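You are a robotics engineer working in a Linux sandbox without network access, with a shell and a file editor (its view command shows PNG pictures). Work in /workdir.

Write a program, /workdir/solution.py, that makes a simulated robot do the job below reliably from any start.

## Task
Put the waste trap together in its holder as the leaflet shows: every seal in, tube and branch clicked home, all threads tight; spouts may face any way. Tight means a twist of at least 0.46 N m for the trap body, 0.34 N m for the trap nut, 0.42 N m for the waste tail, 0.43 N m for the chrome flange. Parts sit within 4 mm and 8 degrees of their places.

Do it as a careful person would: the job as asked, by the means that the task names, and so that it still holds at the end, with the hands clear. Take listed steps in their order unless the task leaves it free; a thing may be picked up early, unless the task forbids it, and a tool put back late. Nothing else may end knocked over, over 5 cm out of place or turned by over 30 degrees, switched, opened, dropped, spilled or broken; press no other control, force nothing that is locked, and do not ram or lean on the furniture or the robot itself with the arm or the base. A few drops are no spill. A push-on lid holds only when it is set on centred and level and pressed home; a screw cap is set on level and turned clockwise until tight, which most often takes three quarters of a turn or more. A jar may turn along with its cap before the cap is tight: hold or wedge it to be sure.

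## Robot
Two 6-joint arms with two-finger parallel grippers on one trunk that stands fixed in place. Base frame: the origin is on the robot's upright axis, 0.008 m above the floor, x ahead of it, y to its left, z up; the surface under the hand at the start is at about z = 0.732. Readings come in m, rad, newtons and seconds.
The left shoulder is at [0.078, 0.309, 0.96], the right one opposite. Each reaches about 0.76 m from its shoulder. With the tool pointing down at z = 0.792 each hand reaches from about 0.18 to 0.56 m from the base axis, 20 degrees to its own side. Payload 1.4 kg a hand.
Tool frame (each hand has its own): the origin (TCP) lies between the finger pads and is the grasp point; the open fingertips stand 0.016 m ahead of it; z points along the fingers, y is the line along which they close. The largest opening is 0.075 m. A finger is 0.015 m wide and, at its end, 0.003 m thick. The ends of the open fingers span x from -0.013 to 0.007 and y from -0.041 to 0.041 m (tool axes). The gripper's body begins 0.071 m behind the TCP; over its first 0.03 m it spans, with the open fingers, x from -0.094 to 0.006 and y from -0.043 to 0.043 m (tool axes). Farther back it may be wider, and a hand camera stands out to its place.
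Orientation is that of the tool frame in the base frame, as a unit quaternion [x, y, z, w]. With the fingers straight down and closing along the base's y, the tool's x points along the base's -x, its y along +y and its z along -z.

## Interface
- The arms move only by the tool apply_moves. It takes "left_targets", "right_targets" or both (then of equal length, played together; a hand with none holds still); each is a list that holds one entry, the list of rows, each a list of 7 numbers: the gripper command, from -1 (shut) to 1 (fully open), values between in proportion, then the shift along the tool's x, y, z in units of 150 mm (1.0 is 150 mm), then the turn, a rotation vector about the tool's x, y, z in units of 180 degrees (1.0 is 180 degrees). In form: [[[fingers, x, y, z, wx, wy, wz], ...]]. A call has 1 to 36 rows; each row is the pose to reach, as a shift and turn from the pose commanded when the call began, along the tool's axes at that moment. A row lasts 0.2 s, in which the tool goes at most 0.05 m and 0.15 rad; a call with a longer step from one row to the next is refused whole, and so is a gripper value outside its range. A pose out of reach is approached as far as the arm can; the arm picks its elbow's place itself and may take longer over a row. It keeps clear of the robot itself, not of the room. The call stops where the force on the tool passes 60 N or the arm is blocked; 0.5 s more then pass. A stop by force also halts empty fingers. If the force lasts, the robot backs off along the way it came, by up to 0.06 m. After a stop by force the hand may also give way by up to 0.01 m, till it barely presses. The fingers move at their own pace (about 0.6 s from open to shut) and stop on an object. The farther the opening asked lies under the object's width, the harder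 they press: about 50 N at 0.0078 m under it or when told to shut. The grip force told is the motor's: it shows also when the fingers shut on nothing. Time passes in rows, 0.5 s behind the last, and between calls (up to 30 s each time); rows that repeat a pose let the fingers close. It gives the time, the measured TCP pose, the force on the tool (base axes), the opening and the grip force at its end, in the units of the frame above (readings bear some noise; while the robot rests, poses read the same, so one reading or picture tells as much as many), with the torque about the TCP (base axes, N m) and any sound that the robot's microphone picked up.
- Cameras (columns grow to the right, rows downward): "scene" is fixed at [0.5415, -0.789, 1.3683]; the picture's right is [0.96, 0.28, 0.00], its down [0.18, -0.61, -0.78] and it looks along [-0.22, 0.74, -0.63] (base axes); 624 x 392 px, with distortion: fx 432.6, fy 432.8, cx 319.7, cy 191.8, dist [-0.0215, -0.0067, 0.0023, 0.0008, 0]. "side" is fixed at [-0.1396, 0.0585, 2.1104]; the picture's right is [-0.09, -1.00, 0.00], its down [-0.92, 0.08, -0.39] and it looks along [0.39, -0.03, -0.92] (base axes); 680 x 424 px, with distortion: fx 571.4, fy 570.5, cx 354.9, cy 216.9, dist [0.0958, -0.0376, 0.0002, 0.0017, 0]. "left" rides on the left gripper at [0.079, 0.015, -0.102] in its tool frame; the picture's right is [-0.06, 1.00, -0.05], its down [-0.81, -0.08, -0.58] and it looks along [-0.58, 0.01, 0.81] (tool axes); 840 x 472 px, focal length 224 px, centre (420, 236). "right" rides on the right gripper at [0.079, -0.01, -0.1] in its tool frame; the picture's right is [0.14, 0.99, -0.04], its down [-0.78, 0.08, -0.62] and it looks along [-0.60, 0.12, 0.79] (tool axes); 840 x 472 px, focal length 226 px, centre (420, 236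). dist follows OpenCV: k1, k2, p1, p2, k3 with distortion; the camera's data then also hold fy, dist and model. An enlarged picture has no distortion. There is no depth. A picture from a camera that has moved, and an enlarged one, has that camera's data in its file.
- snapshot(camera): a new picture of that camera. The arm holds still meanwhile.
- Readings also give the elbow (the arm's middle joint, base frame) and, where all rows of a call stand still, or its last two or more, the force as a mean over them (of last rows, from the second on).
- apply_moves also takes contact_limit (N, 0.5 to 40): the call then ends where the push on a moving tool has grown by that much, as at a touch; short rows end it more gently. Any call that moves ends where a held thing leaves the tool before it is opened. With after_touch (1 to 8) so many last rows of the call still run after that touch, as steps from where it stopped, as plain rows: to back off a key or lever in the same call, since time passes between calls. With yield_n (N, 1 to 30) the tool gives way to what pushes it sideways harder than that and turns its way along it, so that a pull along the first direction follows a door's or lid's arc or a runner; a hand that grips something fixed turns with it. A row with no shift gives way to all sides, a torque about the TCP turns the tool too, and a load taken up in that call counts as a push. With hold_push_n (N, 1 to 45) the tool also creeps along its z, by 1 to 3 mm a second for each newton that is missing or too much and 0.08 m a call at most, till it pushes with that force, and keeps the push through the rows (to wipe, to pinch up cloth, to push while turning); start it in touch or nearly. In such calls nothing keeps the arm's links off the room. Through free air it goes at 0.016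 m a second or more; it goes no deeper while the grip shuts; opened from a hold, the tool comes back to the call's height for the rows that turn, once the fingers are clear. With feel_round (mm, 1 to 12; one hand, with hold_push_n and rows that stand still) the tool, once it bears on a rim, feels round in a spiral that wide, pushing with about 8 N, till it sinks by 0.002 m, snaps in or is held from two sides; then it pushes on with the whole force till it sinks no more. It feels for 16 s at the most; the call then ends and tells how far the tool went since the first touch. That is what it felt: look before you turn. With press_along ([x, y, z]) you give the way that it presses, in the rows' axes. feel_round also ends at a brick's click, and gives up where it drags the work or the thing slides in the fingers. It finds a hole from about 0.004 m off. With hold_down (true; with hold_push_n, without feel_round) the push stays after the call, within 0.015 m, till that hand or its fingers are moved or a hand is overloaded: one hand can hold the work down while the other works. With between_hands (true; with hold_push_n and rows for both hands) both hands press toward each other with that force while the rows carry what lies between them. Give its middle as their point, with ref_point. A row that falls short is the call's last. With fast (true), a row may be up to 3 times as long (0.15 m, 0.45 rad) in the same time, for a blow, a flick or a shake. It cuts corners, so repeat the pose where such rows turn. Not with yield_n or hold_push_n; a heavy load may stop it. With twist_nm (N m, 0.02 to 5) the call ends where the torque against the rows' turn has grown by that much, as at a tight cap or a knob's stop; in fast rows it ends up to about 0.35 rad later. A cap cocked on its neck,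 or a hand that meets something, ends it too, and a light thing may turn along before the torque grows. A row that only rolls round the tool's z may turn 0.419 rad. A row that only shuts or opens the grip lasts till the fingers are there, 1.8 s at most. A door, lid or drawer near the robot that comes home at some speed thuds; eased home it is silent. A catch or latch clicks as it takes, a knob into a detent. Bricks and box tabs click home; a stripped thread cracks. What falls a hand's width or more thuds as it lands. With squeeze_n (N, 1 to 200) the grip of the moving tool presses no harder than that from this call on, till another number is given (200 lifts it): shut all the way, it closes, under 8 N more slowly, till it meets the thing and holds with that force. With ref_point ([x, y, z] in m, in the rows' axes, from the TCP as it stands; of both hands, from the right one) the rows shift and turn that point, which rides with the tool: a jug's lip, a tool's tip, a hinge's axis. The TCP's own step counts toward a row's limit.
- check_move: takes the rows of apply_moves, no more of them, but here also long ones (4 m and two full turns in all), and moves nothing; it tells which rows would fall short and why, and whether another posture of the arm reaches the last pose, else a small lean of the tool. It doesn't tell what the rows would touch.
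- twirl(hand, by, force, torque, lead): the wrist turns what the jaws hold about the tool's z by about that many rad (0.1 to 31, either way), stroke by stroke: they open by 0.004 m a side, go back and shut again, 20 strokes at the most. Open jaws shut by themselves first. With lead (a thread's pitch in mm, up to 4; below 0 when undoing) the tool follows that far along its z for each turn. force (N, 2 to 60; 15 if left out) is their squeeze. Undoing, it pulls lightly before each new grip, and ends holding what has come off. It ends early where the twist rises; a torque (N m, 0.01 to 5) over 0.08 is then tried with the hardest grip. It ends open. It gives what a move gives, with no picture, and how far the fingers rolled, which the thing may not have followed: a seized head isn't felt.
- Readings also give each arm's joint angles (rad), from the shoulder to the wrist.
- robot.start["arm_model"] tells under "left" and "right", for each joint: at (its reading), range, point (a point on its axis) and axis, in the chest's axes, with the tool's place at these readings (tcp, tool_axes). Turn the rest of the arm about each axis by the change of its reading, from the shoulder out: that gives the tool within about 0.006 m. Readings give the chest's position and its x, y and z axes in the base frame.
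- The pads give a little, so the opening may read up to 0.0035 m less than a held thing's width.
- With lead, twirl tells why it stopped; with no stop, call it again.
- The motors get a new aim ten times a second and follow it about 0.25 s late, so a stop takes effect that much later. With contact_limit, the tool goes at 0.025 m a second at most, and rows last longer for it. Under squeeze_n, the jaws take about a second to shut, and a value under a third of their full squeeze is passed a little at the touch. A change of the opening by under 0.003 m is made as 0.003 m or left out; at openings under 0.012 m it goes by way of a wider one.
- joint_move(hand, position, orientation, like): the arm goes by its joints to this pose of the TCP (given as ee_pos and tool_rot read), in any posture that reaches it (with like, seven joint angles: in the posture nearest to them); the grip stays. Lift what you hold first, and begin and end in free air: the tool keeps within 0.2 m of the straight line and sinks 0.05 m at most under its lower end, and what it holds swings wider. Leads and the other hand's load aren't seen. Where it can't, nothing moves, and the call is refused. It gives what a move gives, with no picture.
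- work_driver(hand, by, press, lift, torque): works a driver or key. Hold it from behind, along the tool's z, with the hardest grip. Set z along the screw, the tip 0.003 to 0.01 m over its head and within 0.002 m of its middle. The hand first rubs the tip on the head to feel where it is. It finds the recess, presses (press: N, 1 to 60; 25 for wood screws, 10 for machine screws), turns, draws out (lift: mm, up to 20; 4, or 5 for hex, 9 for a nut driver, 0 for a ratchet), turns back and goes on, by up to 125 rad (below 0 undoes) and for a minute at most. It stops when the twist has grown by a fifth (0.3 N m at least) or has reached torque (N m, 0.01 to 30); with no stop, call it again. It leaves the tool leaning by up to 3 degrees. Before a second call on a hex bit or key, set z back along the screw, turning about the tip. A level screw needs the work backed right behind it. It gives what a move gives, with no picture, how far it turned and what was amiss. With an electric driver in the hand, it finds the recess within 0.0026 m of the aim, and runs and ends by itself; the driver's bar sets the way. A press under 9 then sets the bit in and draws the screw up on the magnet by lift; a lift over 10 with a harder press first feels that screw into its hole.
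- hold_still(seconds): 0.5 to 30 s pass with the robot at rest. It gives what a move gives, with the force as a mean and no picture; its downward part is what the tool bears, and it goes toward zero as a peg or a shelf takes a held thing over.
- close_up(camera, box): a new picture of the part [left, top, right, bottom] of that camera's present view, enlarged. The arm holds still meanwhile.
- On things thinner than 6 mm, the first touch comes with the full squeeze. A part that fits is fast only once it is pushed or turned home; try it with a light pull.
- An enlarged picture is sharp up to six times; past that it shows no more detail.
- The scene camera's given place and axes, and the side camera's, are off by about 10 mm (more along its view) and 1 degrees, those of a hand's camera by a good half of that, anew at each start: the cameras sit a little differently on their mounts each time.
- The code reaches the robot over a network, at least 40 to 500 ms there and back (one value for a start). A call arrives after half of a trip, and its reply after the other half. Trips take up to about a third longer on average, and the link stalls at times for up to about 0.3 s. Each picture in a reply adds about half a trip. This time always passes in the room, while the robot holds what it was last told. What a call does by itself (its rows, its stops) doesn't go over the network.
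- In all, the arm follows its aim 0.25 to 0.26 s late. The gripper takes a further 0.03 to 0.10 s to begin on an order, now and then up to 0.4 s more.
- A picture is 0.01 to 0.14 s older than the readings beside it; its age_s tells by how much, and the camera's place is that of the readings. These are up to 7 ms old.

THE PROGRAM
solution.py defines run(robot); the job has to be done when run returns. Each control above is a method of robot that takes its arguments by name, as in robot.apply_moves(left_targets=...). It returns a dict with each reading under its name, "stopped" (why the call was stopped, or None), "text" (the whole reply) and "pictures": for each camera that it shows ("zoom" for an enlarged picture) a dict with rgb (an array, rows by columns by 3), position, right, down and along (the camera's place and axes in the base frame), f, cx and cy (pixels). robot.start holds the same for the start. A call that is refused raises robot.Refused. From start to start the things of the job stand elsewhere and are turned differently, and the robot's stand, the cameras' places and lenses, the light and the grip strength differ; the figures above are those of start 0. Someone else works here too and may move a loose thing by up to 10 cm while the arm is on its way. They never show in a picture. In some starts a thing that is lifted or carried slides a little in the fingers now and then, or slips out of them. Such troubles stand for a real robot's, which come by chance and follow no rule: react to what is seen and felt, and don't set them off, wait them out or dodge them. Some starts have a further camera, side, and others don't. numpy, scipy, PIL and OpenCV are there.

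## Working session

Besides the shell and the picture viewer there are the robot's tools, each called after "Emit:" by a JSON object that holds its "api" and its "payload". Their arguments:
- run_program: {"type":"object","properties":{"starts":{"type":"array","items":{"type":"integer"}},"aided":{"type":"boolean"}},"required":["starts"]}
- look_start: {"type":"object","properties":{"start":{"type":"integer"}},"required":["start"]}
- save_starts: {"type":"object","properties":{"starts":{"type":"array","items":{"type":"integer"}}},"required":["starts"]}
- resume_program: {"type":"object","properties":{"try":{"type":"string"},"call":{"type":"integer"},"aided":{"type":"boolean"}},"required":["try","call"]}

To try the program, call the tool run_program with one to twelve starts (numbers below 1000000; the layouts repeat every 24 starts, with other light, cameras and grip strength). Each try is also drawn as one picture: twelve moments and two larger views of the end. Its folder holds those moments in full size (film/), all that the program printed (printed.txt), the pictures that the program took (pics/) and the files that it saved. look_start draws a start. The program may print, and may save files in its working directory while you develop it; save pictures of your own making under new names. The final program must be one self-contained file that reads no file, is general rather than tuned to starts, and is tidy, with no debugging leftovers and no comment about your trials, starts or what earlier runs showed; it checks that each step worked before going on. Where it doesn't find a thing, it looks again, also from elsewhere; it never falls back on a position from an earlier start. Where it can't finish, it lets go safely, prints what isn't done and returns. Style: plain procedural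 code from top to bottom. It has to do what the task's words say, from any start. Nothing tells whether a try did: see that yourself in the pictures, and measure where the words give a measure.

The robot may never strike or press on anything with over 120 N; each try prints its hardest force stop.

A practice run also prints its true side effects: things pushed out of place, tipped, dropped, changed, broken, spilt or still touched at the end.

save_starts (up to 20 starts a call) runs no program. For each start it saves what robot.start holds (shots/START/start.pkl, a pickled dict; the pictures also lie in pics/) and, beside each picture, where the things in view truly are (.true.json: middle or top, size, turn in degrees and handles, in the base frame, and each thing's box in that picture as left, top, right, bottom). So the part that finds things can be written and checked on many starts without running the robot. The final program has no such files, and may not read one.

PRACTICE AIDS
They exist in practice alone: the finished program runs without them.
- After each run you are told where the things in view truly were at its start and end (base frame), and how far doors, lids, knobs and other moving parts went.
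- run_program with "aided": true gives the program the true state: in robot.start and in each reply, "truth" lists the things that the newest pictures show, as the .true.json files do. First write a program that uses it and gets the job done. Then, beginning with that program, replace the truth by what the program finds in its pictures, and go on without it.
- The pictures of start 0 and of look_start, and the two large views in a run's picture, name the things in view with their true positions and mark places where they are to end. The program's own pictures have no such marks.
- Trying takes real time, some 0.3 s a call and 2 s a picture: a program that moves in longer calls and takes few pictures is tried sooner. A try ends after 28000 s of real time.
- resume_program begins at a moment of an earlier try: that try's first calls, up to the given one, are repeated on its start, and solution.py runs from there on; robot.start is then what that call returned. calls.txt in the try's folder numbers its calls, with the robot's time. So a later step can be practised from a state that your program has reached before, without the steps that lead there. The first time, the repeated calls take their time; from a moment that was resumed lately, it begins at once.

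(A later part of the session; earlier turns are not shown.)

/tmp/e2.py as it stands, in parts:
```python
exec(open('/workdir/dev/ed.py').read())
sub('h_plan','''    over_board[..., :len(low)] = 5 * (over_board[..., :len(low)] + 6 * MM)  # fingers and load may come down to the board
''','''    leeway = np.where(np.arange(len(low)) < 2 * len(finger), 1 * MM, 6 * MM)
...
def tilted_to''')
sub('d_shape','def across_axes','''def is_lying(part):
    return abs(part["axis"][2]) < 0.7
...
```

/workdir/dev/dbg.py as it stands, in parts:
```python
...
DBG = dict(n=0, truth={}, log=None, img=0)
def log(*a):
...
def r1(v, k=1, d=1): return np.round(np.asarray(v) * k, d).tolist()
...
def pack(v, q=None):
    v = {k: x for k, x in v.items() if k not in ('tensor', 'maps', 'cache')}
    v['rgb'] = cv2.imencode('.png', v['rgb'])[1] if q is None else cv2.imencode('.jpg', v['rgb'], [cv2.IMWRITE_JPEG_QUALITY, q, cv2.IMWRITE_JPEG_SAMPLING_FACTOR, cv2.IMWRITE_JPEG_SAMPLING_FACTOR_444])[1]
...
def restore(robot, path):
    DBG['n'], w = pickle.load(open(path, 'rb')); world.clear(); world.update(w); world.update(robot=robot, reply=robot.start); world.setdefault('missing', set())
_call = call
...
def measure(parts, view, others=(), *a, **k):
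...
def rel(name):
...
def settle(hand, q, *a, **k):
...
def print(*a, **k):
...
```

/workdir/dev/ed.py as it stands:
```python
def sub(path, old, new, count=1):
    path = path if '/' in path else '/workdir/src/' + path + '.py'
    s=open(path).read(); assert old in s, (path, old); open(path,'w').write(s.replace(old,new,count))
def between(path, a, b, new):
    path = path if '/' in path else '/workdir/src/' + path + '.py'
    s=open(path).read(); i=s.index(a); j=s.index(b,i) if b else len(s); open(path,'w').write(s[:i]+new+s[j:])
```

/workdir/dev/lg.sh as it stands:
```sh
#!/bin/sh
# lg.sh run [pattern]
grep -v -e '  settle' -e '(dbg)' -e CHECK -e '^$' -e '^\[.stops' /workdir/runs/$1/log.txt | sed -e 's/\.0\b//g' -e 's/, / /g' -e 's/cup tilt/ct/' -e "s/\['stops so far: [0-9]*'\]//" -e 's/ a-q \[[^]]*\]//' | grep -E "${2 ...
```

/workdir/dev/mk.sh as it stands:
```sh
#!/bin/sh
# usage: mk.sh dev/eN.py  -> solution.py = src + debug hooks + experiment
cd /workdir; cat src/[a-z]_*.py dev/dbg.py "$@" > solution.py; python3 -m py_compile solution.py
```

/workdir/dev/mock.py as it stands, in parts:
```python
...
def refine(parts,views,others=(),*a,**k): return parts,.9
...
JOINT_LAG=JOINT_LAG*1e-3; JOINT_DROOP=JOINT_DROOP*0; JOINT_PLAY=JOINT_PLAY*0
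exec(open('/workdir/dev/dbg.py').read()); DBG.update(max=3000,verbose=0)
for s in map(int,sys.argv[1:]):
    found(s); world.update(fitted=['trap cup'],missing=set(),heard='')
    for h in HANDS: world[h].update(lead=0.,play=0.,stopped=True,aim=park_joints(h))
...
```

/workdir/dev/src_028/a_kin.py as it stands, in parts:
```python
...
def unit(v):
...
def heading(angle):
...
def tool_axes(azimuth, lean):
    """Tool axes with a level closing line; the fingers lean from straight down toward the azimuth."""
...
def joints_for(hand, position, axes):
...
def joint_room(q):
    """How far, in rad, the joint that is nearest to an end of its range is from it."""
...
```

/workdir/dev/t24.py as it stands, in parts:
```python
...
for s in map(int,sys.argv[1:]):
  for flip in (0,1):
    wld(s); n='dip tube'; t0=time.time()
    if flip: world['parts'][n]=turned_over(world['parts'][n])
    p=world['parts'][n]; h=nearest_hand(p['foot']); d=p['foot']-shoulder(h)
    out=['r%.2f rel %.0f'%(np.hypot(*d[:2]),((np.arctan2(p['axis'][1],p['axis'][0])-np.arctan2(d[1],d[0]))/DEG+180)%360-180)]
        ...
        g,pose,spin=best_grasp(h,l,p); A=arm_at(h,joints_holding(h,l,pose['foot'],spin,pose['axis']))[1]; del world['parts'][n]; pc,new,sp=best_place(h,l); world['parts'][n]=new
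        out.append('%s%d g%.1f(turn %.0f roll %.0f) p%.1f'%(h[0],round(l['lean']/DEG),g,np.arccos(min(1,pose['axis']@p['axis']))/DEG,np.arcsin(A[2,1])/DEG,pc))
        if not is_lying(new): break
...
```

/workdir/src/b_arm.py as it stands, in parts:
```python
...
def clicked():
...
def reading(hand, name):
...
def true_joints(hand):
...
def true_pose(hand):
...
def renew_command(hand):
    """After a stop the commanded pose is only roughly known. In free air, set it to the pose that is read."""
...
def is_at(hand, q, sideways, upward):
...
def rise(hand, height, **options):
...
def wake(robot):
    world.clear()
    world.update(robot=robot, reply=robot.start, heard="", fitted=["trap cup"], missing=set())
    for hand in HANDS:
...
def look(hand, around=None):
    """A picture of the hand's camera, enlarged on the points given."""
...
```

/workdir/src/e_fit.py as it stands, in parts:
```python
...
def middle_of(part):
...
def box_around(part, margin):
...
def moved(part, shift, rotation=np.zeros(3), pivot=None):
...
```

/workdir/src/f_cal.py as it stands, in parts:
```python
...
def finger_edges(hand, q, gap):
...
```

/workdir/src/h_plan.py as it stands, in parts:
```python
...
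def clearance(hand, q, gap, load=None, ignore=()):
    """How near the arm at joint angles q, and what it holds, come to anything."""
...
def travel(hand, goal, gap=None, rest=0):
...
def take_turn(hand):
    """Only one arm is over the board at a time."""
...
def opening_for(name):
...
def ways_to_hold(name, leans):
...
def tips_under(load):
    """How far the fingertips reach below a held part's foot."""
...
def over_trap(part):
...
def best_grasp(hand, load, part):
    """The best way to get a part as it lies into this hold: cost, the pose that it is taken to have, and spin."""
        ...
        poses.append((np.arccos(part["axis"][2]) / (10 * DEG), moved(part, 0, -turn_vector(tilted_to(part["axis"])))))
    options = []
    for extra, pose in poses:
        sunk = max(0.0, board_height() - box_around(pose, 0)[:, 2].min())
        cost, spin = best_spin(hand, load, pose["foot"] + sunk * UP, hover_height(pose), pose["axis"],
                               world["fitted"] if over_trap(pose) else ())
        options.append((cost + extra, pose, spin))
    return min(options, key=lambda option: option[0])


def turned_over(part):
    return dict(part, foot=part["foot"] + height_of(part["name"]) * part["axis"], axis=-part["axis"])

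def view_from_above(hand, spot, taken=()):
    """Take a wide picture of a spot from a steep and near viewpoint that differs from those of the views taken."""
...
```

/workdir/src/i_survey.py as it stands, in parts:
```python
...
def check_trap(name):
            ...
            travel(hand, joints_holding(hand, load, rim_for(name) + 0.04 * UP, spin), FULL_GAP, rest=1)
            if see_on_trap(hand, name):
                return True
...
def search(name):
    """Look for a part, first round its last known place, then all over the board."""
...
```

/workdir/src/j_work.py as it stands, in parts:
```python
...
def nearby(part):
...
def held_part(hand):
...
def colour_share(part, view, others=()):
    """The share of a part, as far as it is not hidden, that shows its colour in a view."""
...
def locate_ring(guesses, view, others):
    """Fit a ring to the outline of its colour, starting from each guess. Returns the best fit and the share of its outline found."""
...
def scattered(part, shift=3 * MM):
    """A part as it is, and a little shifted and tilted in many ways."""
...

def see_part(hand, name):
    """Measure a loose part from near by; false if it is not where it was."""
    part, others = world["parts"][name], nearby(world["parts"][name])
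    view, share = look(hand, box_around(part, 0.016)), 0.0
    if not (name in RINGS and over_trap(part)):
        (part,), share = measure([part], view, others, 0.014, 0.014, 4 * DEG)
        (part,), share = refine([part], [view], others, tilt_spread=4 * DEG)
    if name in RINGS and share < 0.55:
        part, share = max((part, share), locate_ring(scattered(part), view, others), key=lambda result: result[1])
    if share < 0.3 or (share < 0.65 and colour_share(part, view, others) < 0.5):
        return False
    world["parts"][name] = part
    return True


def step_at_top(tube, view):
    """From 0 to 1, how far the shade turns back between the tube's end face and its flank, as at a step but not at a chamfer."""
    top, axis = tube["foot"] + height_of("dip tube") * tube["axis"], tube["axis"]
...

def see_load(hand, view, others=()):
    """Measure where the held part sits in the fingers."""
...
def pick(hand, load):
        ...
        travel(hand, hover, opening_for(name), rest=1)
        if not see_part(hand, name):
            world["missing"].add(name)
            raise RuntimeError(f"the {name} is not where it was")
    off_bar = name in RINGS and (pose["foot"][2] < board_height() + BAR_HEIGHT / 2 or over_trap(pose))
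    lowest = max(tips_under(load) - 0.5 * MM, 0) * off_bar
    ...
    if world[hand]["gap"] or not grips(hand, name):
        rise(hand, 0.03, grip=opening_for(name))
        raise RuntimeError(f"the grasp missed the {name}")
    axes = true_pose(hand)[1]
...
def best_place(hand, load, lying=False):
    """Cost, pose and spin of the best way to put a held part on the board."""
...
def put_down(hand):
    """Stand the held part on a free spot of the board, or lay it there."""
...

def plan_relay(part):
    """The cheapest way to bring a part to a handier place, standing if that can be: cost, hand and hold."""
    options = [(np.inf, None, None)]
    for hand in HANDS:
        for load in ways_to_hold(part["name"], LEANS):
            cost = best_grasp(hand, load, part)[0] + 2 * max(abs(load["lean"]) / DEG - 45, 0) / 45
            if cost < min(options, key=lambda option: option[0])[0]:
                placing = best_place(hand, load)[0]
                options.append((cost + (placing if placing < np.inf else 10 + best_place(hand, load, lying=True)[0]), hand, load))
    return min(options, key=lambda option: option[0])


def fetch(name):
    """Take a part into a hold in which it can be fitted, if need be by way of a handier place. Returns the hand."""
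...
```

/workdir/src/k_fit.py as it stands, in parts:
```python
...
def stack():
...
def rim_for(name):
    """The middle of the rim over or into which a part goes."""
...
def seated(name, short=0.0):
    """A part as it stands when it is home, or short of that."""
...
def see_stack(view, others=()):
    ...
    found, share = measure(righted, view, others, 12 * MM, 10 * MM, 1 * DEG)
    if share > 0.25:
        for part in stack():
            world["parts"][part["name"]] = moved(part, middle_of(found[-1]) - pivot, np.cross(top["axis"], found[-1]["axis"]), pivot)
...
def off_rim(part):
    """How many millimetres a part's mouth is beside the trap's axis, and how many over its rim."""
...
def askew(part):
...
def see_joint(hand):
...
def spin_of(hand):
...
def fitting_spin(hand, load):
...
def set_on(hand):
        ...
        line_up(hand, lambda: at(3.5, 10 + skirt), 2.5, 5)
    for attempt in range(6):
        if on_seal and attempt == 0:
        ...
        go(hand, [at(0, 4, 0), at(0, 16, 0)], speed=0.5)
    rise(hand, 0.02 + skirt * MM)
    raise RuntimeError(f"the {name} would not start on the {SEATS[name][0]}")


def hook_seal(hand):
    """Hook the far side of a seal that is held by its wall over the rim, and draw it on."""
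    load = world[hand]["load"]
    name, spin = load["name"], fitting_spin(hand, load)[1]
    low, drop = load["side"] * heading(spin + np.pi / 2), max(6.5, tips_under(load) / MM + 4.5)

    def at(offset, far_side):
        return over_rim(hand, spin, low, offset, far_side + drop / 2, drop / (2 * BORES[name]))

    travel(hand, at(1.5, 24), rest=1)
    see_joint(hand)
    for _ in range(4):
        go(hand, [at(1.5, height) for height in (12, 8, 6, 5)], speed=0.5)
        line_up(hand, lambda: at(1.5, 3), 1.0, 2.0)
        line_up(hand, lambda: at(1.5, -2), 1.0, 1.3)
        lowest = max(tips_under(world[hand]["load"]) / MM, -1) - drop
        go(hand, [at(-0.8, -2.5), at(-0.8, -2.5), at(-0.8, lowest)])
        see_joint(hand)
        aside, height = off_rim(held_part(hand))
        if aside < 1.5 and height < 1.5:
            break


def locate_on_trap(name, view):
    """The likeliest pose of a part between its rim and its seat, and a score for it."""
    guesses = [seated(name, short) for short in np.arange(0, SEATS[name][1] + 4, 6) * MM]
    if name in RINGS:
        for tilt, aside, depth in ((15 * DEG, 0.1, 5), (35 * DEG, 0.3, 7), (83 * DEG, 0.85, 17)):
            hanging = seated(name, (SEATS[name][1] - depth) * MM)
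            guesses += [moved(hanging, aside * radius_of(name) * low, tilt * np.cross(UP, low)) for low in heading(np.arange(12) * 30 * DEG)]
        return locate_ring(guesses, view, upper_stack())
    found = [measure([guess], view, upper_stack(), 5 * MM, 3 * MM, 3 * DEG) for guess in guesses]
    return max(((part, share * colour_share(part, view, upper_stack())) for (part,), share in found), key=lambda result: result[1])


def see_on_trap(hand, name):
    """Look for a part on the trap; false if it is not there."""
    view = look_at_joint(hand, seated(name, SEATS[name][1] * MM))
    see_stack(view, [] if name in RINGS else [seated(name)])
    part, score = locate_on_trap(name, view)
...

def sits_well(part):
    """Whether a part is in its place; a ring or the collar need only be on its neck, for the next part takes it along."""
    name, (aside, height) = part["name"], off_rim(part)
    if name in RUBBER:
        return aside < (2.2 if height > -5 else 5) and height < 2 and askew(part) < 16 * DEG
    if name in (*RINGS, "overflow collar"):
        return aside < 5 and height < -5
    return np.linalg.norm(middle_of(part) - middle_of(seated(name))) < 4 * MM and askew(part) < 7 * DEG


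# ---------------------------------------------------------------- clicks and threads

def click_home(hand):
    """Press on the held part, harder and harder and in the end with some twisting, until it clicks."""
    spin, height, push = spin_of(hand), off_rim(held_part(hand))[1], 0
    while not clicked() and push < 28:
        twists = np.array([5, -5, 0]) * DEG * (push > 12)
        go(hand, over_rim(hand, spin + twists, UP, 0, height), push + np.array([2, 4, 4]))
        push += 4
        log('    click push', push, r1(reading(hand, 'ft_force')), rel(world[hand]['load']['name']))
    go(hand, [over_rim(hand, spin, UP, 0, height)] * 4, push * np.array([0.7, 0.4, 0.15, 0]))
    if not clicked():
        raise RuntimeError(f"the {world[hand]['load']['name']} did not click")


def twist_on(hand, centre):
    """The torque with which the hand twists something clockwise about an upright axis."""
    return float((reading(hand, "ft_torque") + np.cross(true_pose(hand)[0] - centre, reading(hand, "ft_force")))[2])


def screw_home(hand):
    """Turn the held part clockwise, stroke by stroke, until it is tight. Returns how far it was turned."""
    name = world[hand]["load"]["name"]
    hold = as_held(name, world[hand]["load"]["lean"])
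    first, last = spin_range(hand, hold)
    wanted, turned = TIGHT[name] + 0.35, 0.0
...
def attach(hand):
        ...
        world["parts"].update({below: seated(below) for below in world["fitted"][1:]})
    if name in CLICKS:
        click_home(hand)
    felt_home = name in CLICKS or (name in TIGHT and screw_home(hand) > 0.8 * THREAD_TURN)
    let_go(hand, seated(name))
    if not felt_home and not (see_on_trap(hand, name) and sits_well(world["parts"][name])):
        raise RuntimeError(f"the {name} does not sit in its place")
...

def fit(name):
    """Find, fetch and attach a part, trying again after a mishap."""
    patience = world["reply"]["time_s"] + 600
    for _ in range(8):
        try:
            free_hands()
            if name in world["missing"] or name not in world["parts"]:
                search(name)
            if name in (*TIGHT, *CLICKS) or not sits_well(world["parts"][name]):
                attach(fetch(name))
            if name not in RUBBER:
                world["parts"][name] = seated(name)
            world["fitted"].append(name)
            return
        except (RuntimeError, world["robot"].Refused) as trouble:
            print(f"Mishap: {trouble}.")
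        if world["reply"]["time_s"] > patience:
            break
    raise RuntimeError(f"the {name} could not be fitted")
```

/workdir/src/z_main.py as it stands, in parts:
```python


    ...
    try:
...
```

```bash
cd /workdir && python3 - <<'EOF'
s=open('/tmp/e2.py').read()
i=s.index("sub('d_shape','def across_axes'")
exec("exec(open('/workdir/dev/ed.py').read())\n"+s[i:].replace("'d_shape'","'e_fit'"))
EOF
(python3 dev/t24.py 0 1 2 3 4 5 6 7 8 > /tmp/a.txt & python3 dev/t24.py 9 10 11 12 13 14 15 16 > /tmp/b.txt; wait); cat /tmp/a.txt /tmp/b.txt
```

```text
0 0 2s r0.55 rel 150 | l-60 g0.1(turn 0 roll 4) p0.6
0 1 5s r0.49 rel -34 | l-110 g4.2(turn 24 roll 8) p10.3 | l-45 g0.7(turn 12 roll -4) p0.3
1 0 1s r0.73 rel 162 | l-45 g2.1(turn 0 roll 8) p0.4
1 1 1s r0.66 rel -20 | NONE
2 0 3s r0.33 rel 21 | l60 g3.1(turn 24 roll -12) p0.1
2 1 2s r0.39 rel -163 | l-55 g0.9(turn 0 roll -12) p0.7
3 0 1s r0.65 rel 153 | l-45 g0.1(turn 0 roll 8) p0.4
3 1 4s r0.59 rel -30 | l130 g1.2(turn 0 roll 8) p17.5 | l50 g0.5(turn 0 roll -7) p0.0
4 0 4s r0.56 rel 67 | l-100 g4.4(turn 0 roll 8) p10.4 | l-45 g0.1(turn 0 roll -10) p0.4
4 1 2s r0.59 rel -119 | l-50 g4.6(turn 24 roll -12) p0.5
5 0 2s r0.53 rel 106 | l-55 g0.4(turn 0 roll 8) p0.5
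5 1 3s r0.52 rel -82 | l-65 g1.5(turn 12 roll -8) p1.3
6 0 3s r0.39 rel 114 | l52 g0.4(turn 0 roll 8) p0.0
6 1 3s r0.37 rel -75 | r-45 g0.1(turn 0 roll 0) p0.4
7 0 3s r0.38 rel 110 | l50 g0.6(turn 0 roll 8) p0.0
7 1 3s r0.36 rel -80 | r-45 g0.0(turn 0 roll 0) p0.4
8 0 4s r0.44 rel 14 | l105 g1.0(turn 0 roll 12) p16.4 | l56 g0.4(turn 0 roll 6) p0.0
8 1 2s r0.51 rel -168 | l-45 g0.2(turn 0 roll -4) p0.4
9 0 2s r0.50 rel 39 | l50 g0.7(turn 0 roll 8) p0.0
9 1 4s r0.48 rel -74 | r-45 g1.8(turn 12 roll 12) p0.4
10 0 3s r0.52 rel 96 | l60 g1.5(turn 12 roll -0) p0.1
10 1 3s r0.51 rel -92 | l-50 g2.9(turn 24 roll -12) p0.4
11 0 2s r0.52 rel 129 | l-60 g0.7(turn 12 roll 8) p0.6
11 1 3s r0.48 rel -58 | l-60 g4.1(turn 24 roll -8) p0.6
12 0 5s r0.45 rel 107 | l-75 g3.5(turn 24 roll 12) p10.0 | l-45 g0.1(turn 0 roll 3) p0.4
12 1 2s r0.44 rel -82 | l50 g0.9(turn 12 roll 8) p0.0
13 0 1s r0.64 rel 17 | NONE
13 1 1s r0.71 rel -165 | l-45 g1.0(turn 12 roll -8) p0.4
14 0 3s r0.49 rel 9 | l-60 g1.9(turn 12 roll 8) p0.7
14 1 3s r0.53 rel -105 | r-45 g0.1(turn 0 roll -8) p0.4
15 0 5s r0.54 rel 54 | l-100 g2.3(turn 12 roll 12) p10.3 | l-50 g0.0(turn 0 roll -0) p0.4
15 1 2s r0.59 rel -131 | l-50 g0.2(turn 0 roll -4) p0.4
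16 0 2s r0.42 rel 64 | l-45 g0.2(turn 0 roll 4) p0.4
16 1 4s r0.37 rel -32 | r-50 g1.5(turn 12 roll 12) p0.4
```

```bash
cd /workdir && cat > /tmp/e3.py <<'EOF'
exec(open('/workdir/dev/ed.py').read())
between('j_work','def plan_relay','def fetch','''def plan_relay(part):
    """The cheapest way to bring a part to a handier place, standing if that can be: cost, hand and hold."""
    loads, best = ways_to_hold(part["name"], LEANS), (np.inf, None, None)
    if part["name"] == "dip tube" and part["axis"][2] < 0.7:
        loads += [moved(load, 0.035 * load["axis"]) for load in loads if abs(load["lean"]) > 80 * DEG]
    grasps = [(best_grasp(hand, load, part)[0] + 2 * max(abs(load["lean"]) / DEG - 45, 0) / 45, hand, load) for hand in HANDS for load in loads]
    for cost, hand, load in sorted(grasps, key=lambda grasp: grasp[0]):
        if cost < best[0]:
            best = min(best, (cost + best_place(hand, load)[0], hand, load), key=lambda option: option[0])
    return best


''')
sub('j_work','''    for lying, angle, extra in ((0, 0, 0), (1, 0, 10), (1, 40, 12), (1, -40, 12), (1, 80, 16), (1, -80, 16)):
''','''    for lying, angle in [(False, 0)] + [(True, angle) for angle in (0, 40, -40, 80, -80, 130, -130, 180)]:
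        extra = 8 * lying + abs(angle) / 15
''')
EOF
python3 /tmp/e3.py; sed -i "s/out.append('%s%d g%.1f/out.append('%s%d@%d g%.1f/; s/round(l\['lean'\]\/DEG),g,/round(l['lean']\/DEG),(PINCH-l['foot'])@l['axis']*1e3,g,/" dev/t24.py
sed -i "s/for flip in (0,1):/for flip in (0,1,2):/; s/    p=world\['parts'\]\[n\]; h=nearest_hand/    if flip==2: world['parts'][n]=turned_over(solid(n,free_spots('left',n)[0]))\n    p=world['parts'][n]; h=nearest_hand/" dev/t24.py
(python3 dev/t24.py 0 1 3 4 > /tmp/a.txt & python3 dev/t24.py 8 11 12 13  > /tmp/b.txt; wait); cat /tmp/a.txt /tmp/b.txt
```

```text
0 0 2s r0.55 rel 150 | l-60@57 g0.1(turn 0 roll 4) p0.6
0 1 7s r0.49 rel -34 | l-105@17 g3.6(turn 24 roll 8) p8.3 | l-45@58 g0.7(turn 12 roll -4) p0.3
0 2 11s r0.41 rel -136 | l-120@14 g0.0(turn 0 roll 0) p11.5 | l-45@58 g0.2(turn 0 roll 8) p0.3
1 0 1s r0.73 rel 162 | l-45@58 g2.1(turn 0 roll 8) p0.4
1 1 4s r0.66 rel -20 | l135@12 g2.2(turn 0 roll 8) p16.9 | r-60@57 g0.6(turn 0 roll -4) p0.6
1 2 12s r0.45 rel 140 | r-120@14 g0.0(turn 0 roll 0) p13.7 | r-55@57 g0.6(turn 0 roll 8) p0.5
3 0 1s r0.65 rel 153 | l-45@58 g0.1(turn 0 roll 8) p0.4
3 1 5s r0.59 rel -30 | l-95@18 g7.5(turn 36 roll -16) p8.6 | l-45@58 g0.1(turn 0 roll 3) p0.4
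3 2 12s r0.42 rel 140 | r-120@14 g0.1(turn 0 roll -0) p13.6 | r-45@58 g0.6(turn 0 roll 4) p0.4
4 0 5s r0.56 rel 67 | l-85@20 g3.6(turn 12 roll 12) p8.1 | l-45@58 g0.1(turn 0 roll -10) p0.4
4 1 2s r0.59 rel -119 | l-50@58 g4.6(turn 24 roll -12) p0.5
4 2 12s r0.35 rel 138 | r-120@14 g0.3(turn 0 roll -0) p12.0 | l65@57 g1.9(turn 12 roll -11) p0.2
8 0 6s r0.44 rel 14 | l95@18 g0.2(turn 0 roll 4) p13.7 | l56@57 g0.4(turn 0 roll 6) p0.0
8 1 1s r0.51 rel -168 | l-45@58 g0.2(turn 0 roll -4) p0.4
8 2 12s r0.44 rel -142 | r-120@14 g0.1(turn 0 roll 0) p13.5 | r-55@57 g2.2(turn 12 roll 11) p0.4
11 0 2s r0.52 rel 129 | l-60@57 g0.7(turn 12 roll 8) p0.6
11 1 4s r0.48 rel -58 | l-60@57 g4.1(turn 24 roll -8) p0.6
11 2 7s r0.45 rel -170 | l-120@14 g0.0(turn 0 roll -0) p13.7 | l-45@58 g0.6(turn 0 roll 2) p0.4
12 0 7s r0.45 rel 107 | l-85@20 g0.2(turn 0 roll 4) p8.2 | l-45@58 g0.0(turn 0 roll -2) p0.4
12 1 2s r0.44 rel -82 | l50@58 g0.9(turn 12 roll 8) p0.0
12 2 8s r0.45 rel -179 | l-120@14 g0.1(turn 0 roll -0) p13.8 | l-65@57 g0.4(turn 0 roll 10) p1.4
13 0 10s r0.64 rel 17 | l135@12 g1.0(turn 12 roll -8) p16.9 | l65@57 g3.7(turn 24 roll -4) p0.5
13 1 1s r0.71 rel -165 | l-45@58 g1.0(turn 12 roll -8) p0.4
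13 2 12s r0.44 rel 138 | l-120@14 g0.0(turn 0 roll -0) p13.6 | l56@57 g0.4(turn 0 roll 2) p0.0
```

```bash
cd /workdir && cat > /tmp/e4.py <<'EOF'
exec(open('/workdir/dev/ed.py').read())
between('h_plan','def view_from_above',None,'''def viewpoints(hand, spot, lowest, seed=0):
    """Free joint angles at which a hand, at least so high over a spot, has that in view, and its lines of sight to it."""
    rng = np.random.default_rng(seed)
    axes = tool_axes(rng.uniform(-np.pi, np.pi, 9000), rng.uniform(-30, 40, 9000) * DEG)
    position = spot + rng.uniform([-0.2, -0.2, lowest], [0.15, 0.2, lowest + 0.09], (9000, 3))
    place, frame = world[hand]["mount"]
    sight = spot - position - axes @ place
    seen = np.einsum("ni,nij->nj", unit(sight), axes @ frame)
    q = joints_for(hand, position, axes)
    usable = (joint_room(q) > 0.12) & (np.abs(seen[:, 0]) < 0.45) & (seen[:, 1] < -0.15) & (seen[:, 1] > -0.5) & (seen[:, 2] > 0)
    usable[usable] = clearance(hand, q[usable], world[hand]["gap"]) > 0.02
    return q[usable], sight[usable]


def view_from_above(hand, spot, taken=()):
    """Take a wide picture of a spot from a steep and near viewpoint that differs from those of the views taken."""
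    q, sight = viewpoints(hand, spot, 0.11, len(taken))
    worth = -unit(sight)[:, 2] - 2 * np.linalg.norm(sight, axis=1)
    for view in taken:
        worth -= 0.6 * np.exp(-(np.linalg.norm(unit(sight) - unit(spot - view["place"]), axis=1) / 0.45) ** 2)
    if not len(q):
        return []
    take_turn(hand)
    travel(hand, q[worth.argmax()], rest=2)
    return [look(hand)]
''')
sub('h_plan','''        options.append((cost + extra, pose, spin))
    return min(options, key=lambda option: option[0])


def viewpoints''','''        options.append((cost + extra + missed, pose, spin))
    return min(options, key=lambda option: option[0])


def viewpoints''')
sub('h_plan','''    options = []
    for extra, pose in poses:''','''    options = []
    missed = sum(2 * np.exp(-((load["lean"] - lean) / 0.2) ** 2) for *hold, lean in world["missed"] if hold == [hand, load["side"]])
    for extra, pose in poses:''')
sub('b_arm','missing=set())','missing=set(), missed=[], unseen=0)')
sub('j_work','''        rise(hand, 0.03, grip=opening_for(name))
''','''        world["missed"].append((hand, load["side"], load["lean"]))
        rise(hand, 0.03, grip=opening_for(name))
''')
between('j_work','def see_part','def step_at_top','''def see_part(hand, name):
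    """Measure a loose part from near by."""
    part, others = world["parts"][name], nearby(world["parts"][name])
    view, share = look(hand, box_around(part, 0.016)), 0.0
    if not (name in RINGS and over_trap(part)):
        (part,), share = measure([part], view, others, 0.014, 0.014, 4 * DEG)
        (part,), share = refine([part], [view], others, tilt_spread=4 * DEG)
    if name in RINGS and share < 0.55:
        part, share = max((part, share), locate_ring(scattered(part), view, others), key=lambda result: result[1])
    if share < 0.3 or (share < 0.65 and colour_share(part, view, others) < 0.5):
        world["missing"].add(name)
        raise RuntimeError(f"the {name} is not where it was")
    world["parts"][name] = part
    return part


''')
sub('j_work','''        if not see_part(hand, name):
            world["missing"].add(name)
            raise RuntimeError(f"the {name} is not where it was")
''','''        see_part(hand, name)
''')
sub('j_work','def see_load','''def orient_tube():
    """Look at the dip tube's ends from near by; the end with the step is its foot."""
    tube, steps = world["parts"]["dip tube"], [0.15, 0.15]
    for end in range(2):
        options = [(7, None, None)]
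        for hand in HANDS:
            q, sight = viewpoints(hand, top_of(tube), 0.03)
            slant = np.arccos(-unit(sight) @ tube["axis"]) / DEG
            options += zip(((slant - 50) / 10) ** 2 + 100 * (sight ** 2).sum(1) + 2 + 3 * unit(sight)[:, 2], [hand] * len(q), q)
        _, hand, q = min(options, key=lambda option: option[0])
        if hand:
            take_turn(hand)
            travel(hand, q, rest=2)
            tube = see_part(hand, "dip tube")
            view = look(hand, box_around(tube, 6 * MM)[8:])
            steps[end] = step_at_top(measure([tube], view, nearby(tube), 2 * MM, 1 * MM)[0][0], view)
        tube = world["parts"]["dip tube"] = turned_over(tube)
    log('#%d ENDS' % DBG['n'], r1(steps, 1, 2))
    if steps[0] > steps[1]:
        world["parts"]["dip tube"] = turned_over(tube)


def see_load''')
sub('j_work','''    for _ in range(4):
        cost, hand, load = plan_fitting''','''    for _ in range(5):
        cost, hand, load = plan_fitting''')
between('k_fit','def hook_seal','def locate_on_trap','''def hook_seal(hand):
    """Lower a seal that is held by its wall until its far side is past the rim, while the fingers stay above that."""
    load = world[hand]["load"]
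    name, spin = load["name"], fitting_spin(hand, load)[1]
    low, drop = load["side"] * heading(spin + np.pi / 2), max(6, tips_under(load) / MM + 4.5)

    def at(far_side):
        return over_rim(hand, spin, low, 0.3, far_side + drop / 2, drop / (2 * BORES[name]))

    travel(hand, at(24), rest=1)
    see_joint(hand)
    for _ in range(4):
        go(hand, [at(height) for height in (12, 8, 6, 5)], speed=0.5)
        line_up(hand, lambda: at(3), 1.0, 2.0)
        line_up(hand, lambda: at(-1.8), 1.0, 1.3)
        if is_at(hand, at(-1.8), 1.4, 2.2):
            break


def nudge_seal(hand, seal):
    """Draw a seal that hangs off centre on its rim to the middle, from inside, with shut fingers."""
    rim, (position, axes) = rim_for(seal["name"]), true_pose(hand)
    way = unit((rim - middle_of(seal)) * [1, 1, 0])
    outline = finger_edges(hand, true_joints(hand), 0)[0] - position
    tips = outline[outline[:, 2] < outline[:, 2].min() + max(box_around(seal, 0)[:, 2].max() - rim[2] - 2 * MM, 3 * MM)]
    inside = np.r_[middle_of(seal)[:2] - (tips.max(0) + tips.min(0))[:2] / 2, rim[2] + 1.8 * MM - tips[:, 2].min()]
    stroke = ((BORES[seal["name"]] + 1) * MM - ((inside + tips - rim) @ way).max()) * way

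    def at(share, height):
        return joints_for(hand, inside + share * stroke + height * MM * UP, axes)

    go(hand, [at(0, height) for height in (25, 12, 7, 5, 4)], grip=0, speed=0.5)
    for share in (0, 0.5, 1):
        settle(hand, at(share, 0), 1.0, 1.2)
    go(hand, [at(0.5, 1), at(0, 3), at(0, 25)], speed=0.4)
    go(hand, [joints_for(hand, position, axes)], gap=FULL_GAP, rest=2)


''')
between('k_fit','def sits_well','# ----','''def sits_well(part):
    """Whether a part is in its place; a ring or the collar need only be on its neck, for the next part takes it along."""
    name, (aside, height) = part["name"], off_rim(part)
    if name in RUBBER:
        return aside < (2.2 + 0.5 * part.get("nudges", 0) if height > -5 else 5) and height < 3 and askew(part) < 25 * DEG
    if name in (*RINGS, "overflow collar"):
        return aside < 5 and height < -5
    return np.linalg.norm(middle_of(part) - middle_of(seated(name))) < 4 * MM and askew(part) < 7 * DEG


def is_on_trap(hand, name):
    """Look for a part on the trap, and centre it there if it is a seal."""
    for nudges in range(5):
        if not see_on_trap(hand, name):
            return False
        part = world["parts"][name] = dict(world["parts"][name], nudges=nudges)
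        if name not in RUBBER or sits_well(part) or askew(part) > 55 * DEG or nudges == 4:
            return True
        nudge_seal(hand, part)


''')
sub('k_fit','not (see_on_trap(hand, name) and','not (is_on_trap(hand, name) and')
sub('i_survey','if see_on_trap(hand, name):','if is_on_trap(hand, name):')
sub('k_fit','''    if share > 0.25:
        for part in stack():''','''    world["unseen"] = 0 if share > 0.25 else world["unseen"] + 1
    if world["unseen"] > 2:
        raise RuntimeError("the trap does not stand where it did")
    if share > 0.25:
        for part in stack():''')
sub('k_fit','for attempt in range(6):','for attempt in range(3 if on_seal else 6):')
sub('k_fit','''    rise(hand, 0.02 + skirt * MM)
''','''    if on_seal:
        world["missing"].add(world["fitted"][-1])
    rise(hand, 0.02 + skirt * MM)
''')
between('k_fit','def click_home','def twist_on','''def click_home(hand):
    """Press on the held part, harder and harder and in the end with some twisting, until it clicks.

    A dip tube that does not click is upside down, and is taken out again.
    """
    name, spin, height, push = world[hand]["load"]["name"], spin_of(hand), off_rim(held_part(hand))[1], 0
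    while not clicked() and push < 36 and not world[hand]["stopped"]:
        twists = np.array([5, -5, 0]) * DEG * (push > 12)
        go(hand, over_rim(hand, spin + twists, UP, 0, height), push + np.array([2, 4, 4]))
        push += 4
        log('    click push', push, r1(reading(hand, 'ft_force')), rel(world[hand]['load']['name']))
    if not world[hand]["stopped"]:
        go(hand, [over_rim(hand, spin, UP, 0, height)] * 4, push * np.array([0.7, 0.4, 0.15, 0]))
    if clicked():
        return
    if name == "dip tube":
        go(hand, [over_rim(hand, spin, UP, 0, out) for out in np.linspace(height, 25, 12)])
        put_down(hand)
        world["parts"][name] = turned_over(world["parts"][name])
    raise RuntimeError(f"the {name} did not click")


''')
between('k_fit','def fit(name)',None,'''def fit(name):
    """Find, fetch and attach a part, trying again after a mishap."""
    patience, world["missed"] = world["reply"]["time_s"] + 600, []
    for attempt in range(8):
        try:
            free_hands()
            if world["fitted"][-1] in world["missing"]:
                fit(world["fitted"].pop())
            lost = name in world["missing"] or name not in world["parts"]
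            if lost:
                search(name)
            if name == "dip tube" and (lost or attempt == 0):
                orient_tube()
            if name in (*TIGHT, *CLICKS) or not sits_well(world["parts"][name]):
                attach(fetch(name))
            if name not in RUBBER:
                world["parts"][name] = seated(name)
            world["fitted"].append(name)
            return
        except (RuntimeError, world["robot"].Refused) as trouble:
            print(f"Mishap: {trouble}.")
        if world["reply"]["time_s"] > patience:
            break
    raise RuntimeError(f"the {name} could not be fitted")
''')
EOF
python3 /tmp/e4.py; tail -5 src/k_fit.py; cat src/z_main.py | head -5; sh dev/lg.sh 028_start3 'TEXT|click' 200 | head -20
```

```text
        except (RuntimeError, world["robot"].Refused) as trouble:
            print(f"Mishap: {trouble}.")
        if world["reply"]["time_s"] > patience:
            break
    raise RuntimeError(f"the {name} could not be fitted")


def run(robot):
    wake(robot)
    try:
```

```bash
cd /workdir && cat > /tmp/e5.py <<'EOF'
exec(open('/workdir/dev/ed.py').read())
sub('k_fit','''        try:
            free_hands()
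            if world["fitted"][-1] in world["missing"]:
                fit(world["fitted"].pop())
''','''        if world["fitted"][-1] in world["missing"]:
            fit(world["fitted"].pop())
        try:
            free_hands()
''')
between('k_fit','''    name, spin, height, push = world[hand]["load"]["name"], spin_of''','    if clicked():','''    name, spin, height = world[hand]["load"]["name"], spin_of(hand), off_rim(held_part(hand))[1]
    for push in range(4, 37, 4):
        twists = np.array([5, -5, 0]) * DEG * (push > 16)
        stopped = go(hand, over_rim(hand, spin + twists, UP, 0, height), [push - 2, push, push])
        log('    click push', push, r1(reading(hand, 'ft_force')), rel(world[hand]['load']['name']))
        if stopped or clicked():
            break
    if stopped:
        renew_command(hand)
    else:
        go(hand, [over_rim(hand, spin, UP, 0, height)] * 4, push * np.array([0.7, 0.4, 0.15, 0]))
''')
sub('k_fit','''    if name in CLICKS:
        click_home''','''    if name in CLICKS and not clicked():
        click_home''')
sub('/workdir/dev/mock.py',"missing=set(),heard='')","missing=set(),heard='',missed=[],unseen=0)")
sub('/workdir/dev/dbg.py',"world.setdefault('missing', set())","world.setdefault('missing', set()); world.setdefault('missed', []); world.setdefault('unseen', 0)")
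sub('/workdir/dev/dbg.py',"('tensor', 'maps', 'cache')","('tensor', 'maps', 'cache', 'match')")
EOF
python3 /tmp/e5.py; (python3 dev/mock.py 0 > /tmp/a.txt 2>&1 ; tail -c 1500 /tmp/a.txt; grep -E "ERR|ENDS" /tmp/mock/log.txt | head)
```

```text
0 total 666 254 78 ['black 19s 11c 6p cpu0', 'trap 97s 28c 5p cpu1', 'dip 59s 31c 10p cpu2', 'red 23s 11c 6p cpu0', 'yellow 28s 16c 6p cpu0', 'trap 105s 32c 6p cpu1', 'hose 25s 12c 5p cpu0', 'blue 26s 12c 6p cpu0', 'waste 111s 35c 5p cpu1', 'overflow 28s 14c 6p cpu0', 'orange 17s 10c 6p cpu0', 'chrome 103s 30c 5p cpu1', 'basin 21s 11c 6p cpu0']
#55 ENDS [0.0, 0.15]
```

```bash
cd /workdir && cat > dev/e13.py <<'EOF'
START = int(os.getcwd().split('start')[-1]) if 'start' in os.getcwd() else -1
_hook_seal = hook_seal
def hook_seal(hand):
    _hook_seal(hand); load = world[hand]['load']; n = load['name']
    if (START, n) in [(5, 'black cup seal'), (3, 'red pipe seal'), (3, 'black cup seal'), (5, 'red pipe seal')] and n not in DBG:
        DBG[n] = 1; rise(hand, 0.007); p, A = true_pose(hand); d = A[:, 1] * load['side'] * 5 * MM if START == 5 else np.cross(A[:, 1], UP) * 5 * MM
        settle(hand, joints_for(hand, p + d, A)); settle(hand, joints_for(hand, p + d - 0.005 * UP, A)); log('TEST off-centre')
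_orient_tube = orient_tube
def orient_tube():
    _orient_tube()
    if START == 2 and 'flip' not in DBG:
        DBG['flip'] = 1; world['parts']['dip tube'] = turned_over(world['parts']['dip tube']); log('TEST flip')
EOF
sh dev/mk.sh dev/e12.py dev/e13.py
```

```text
(no output)
```

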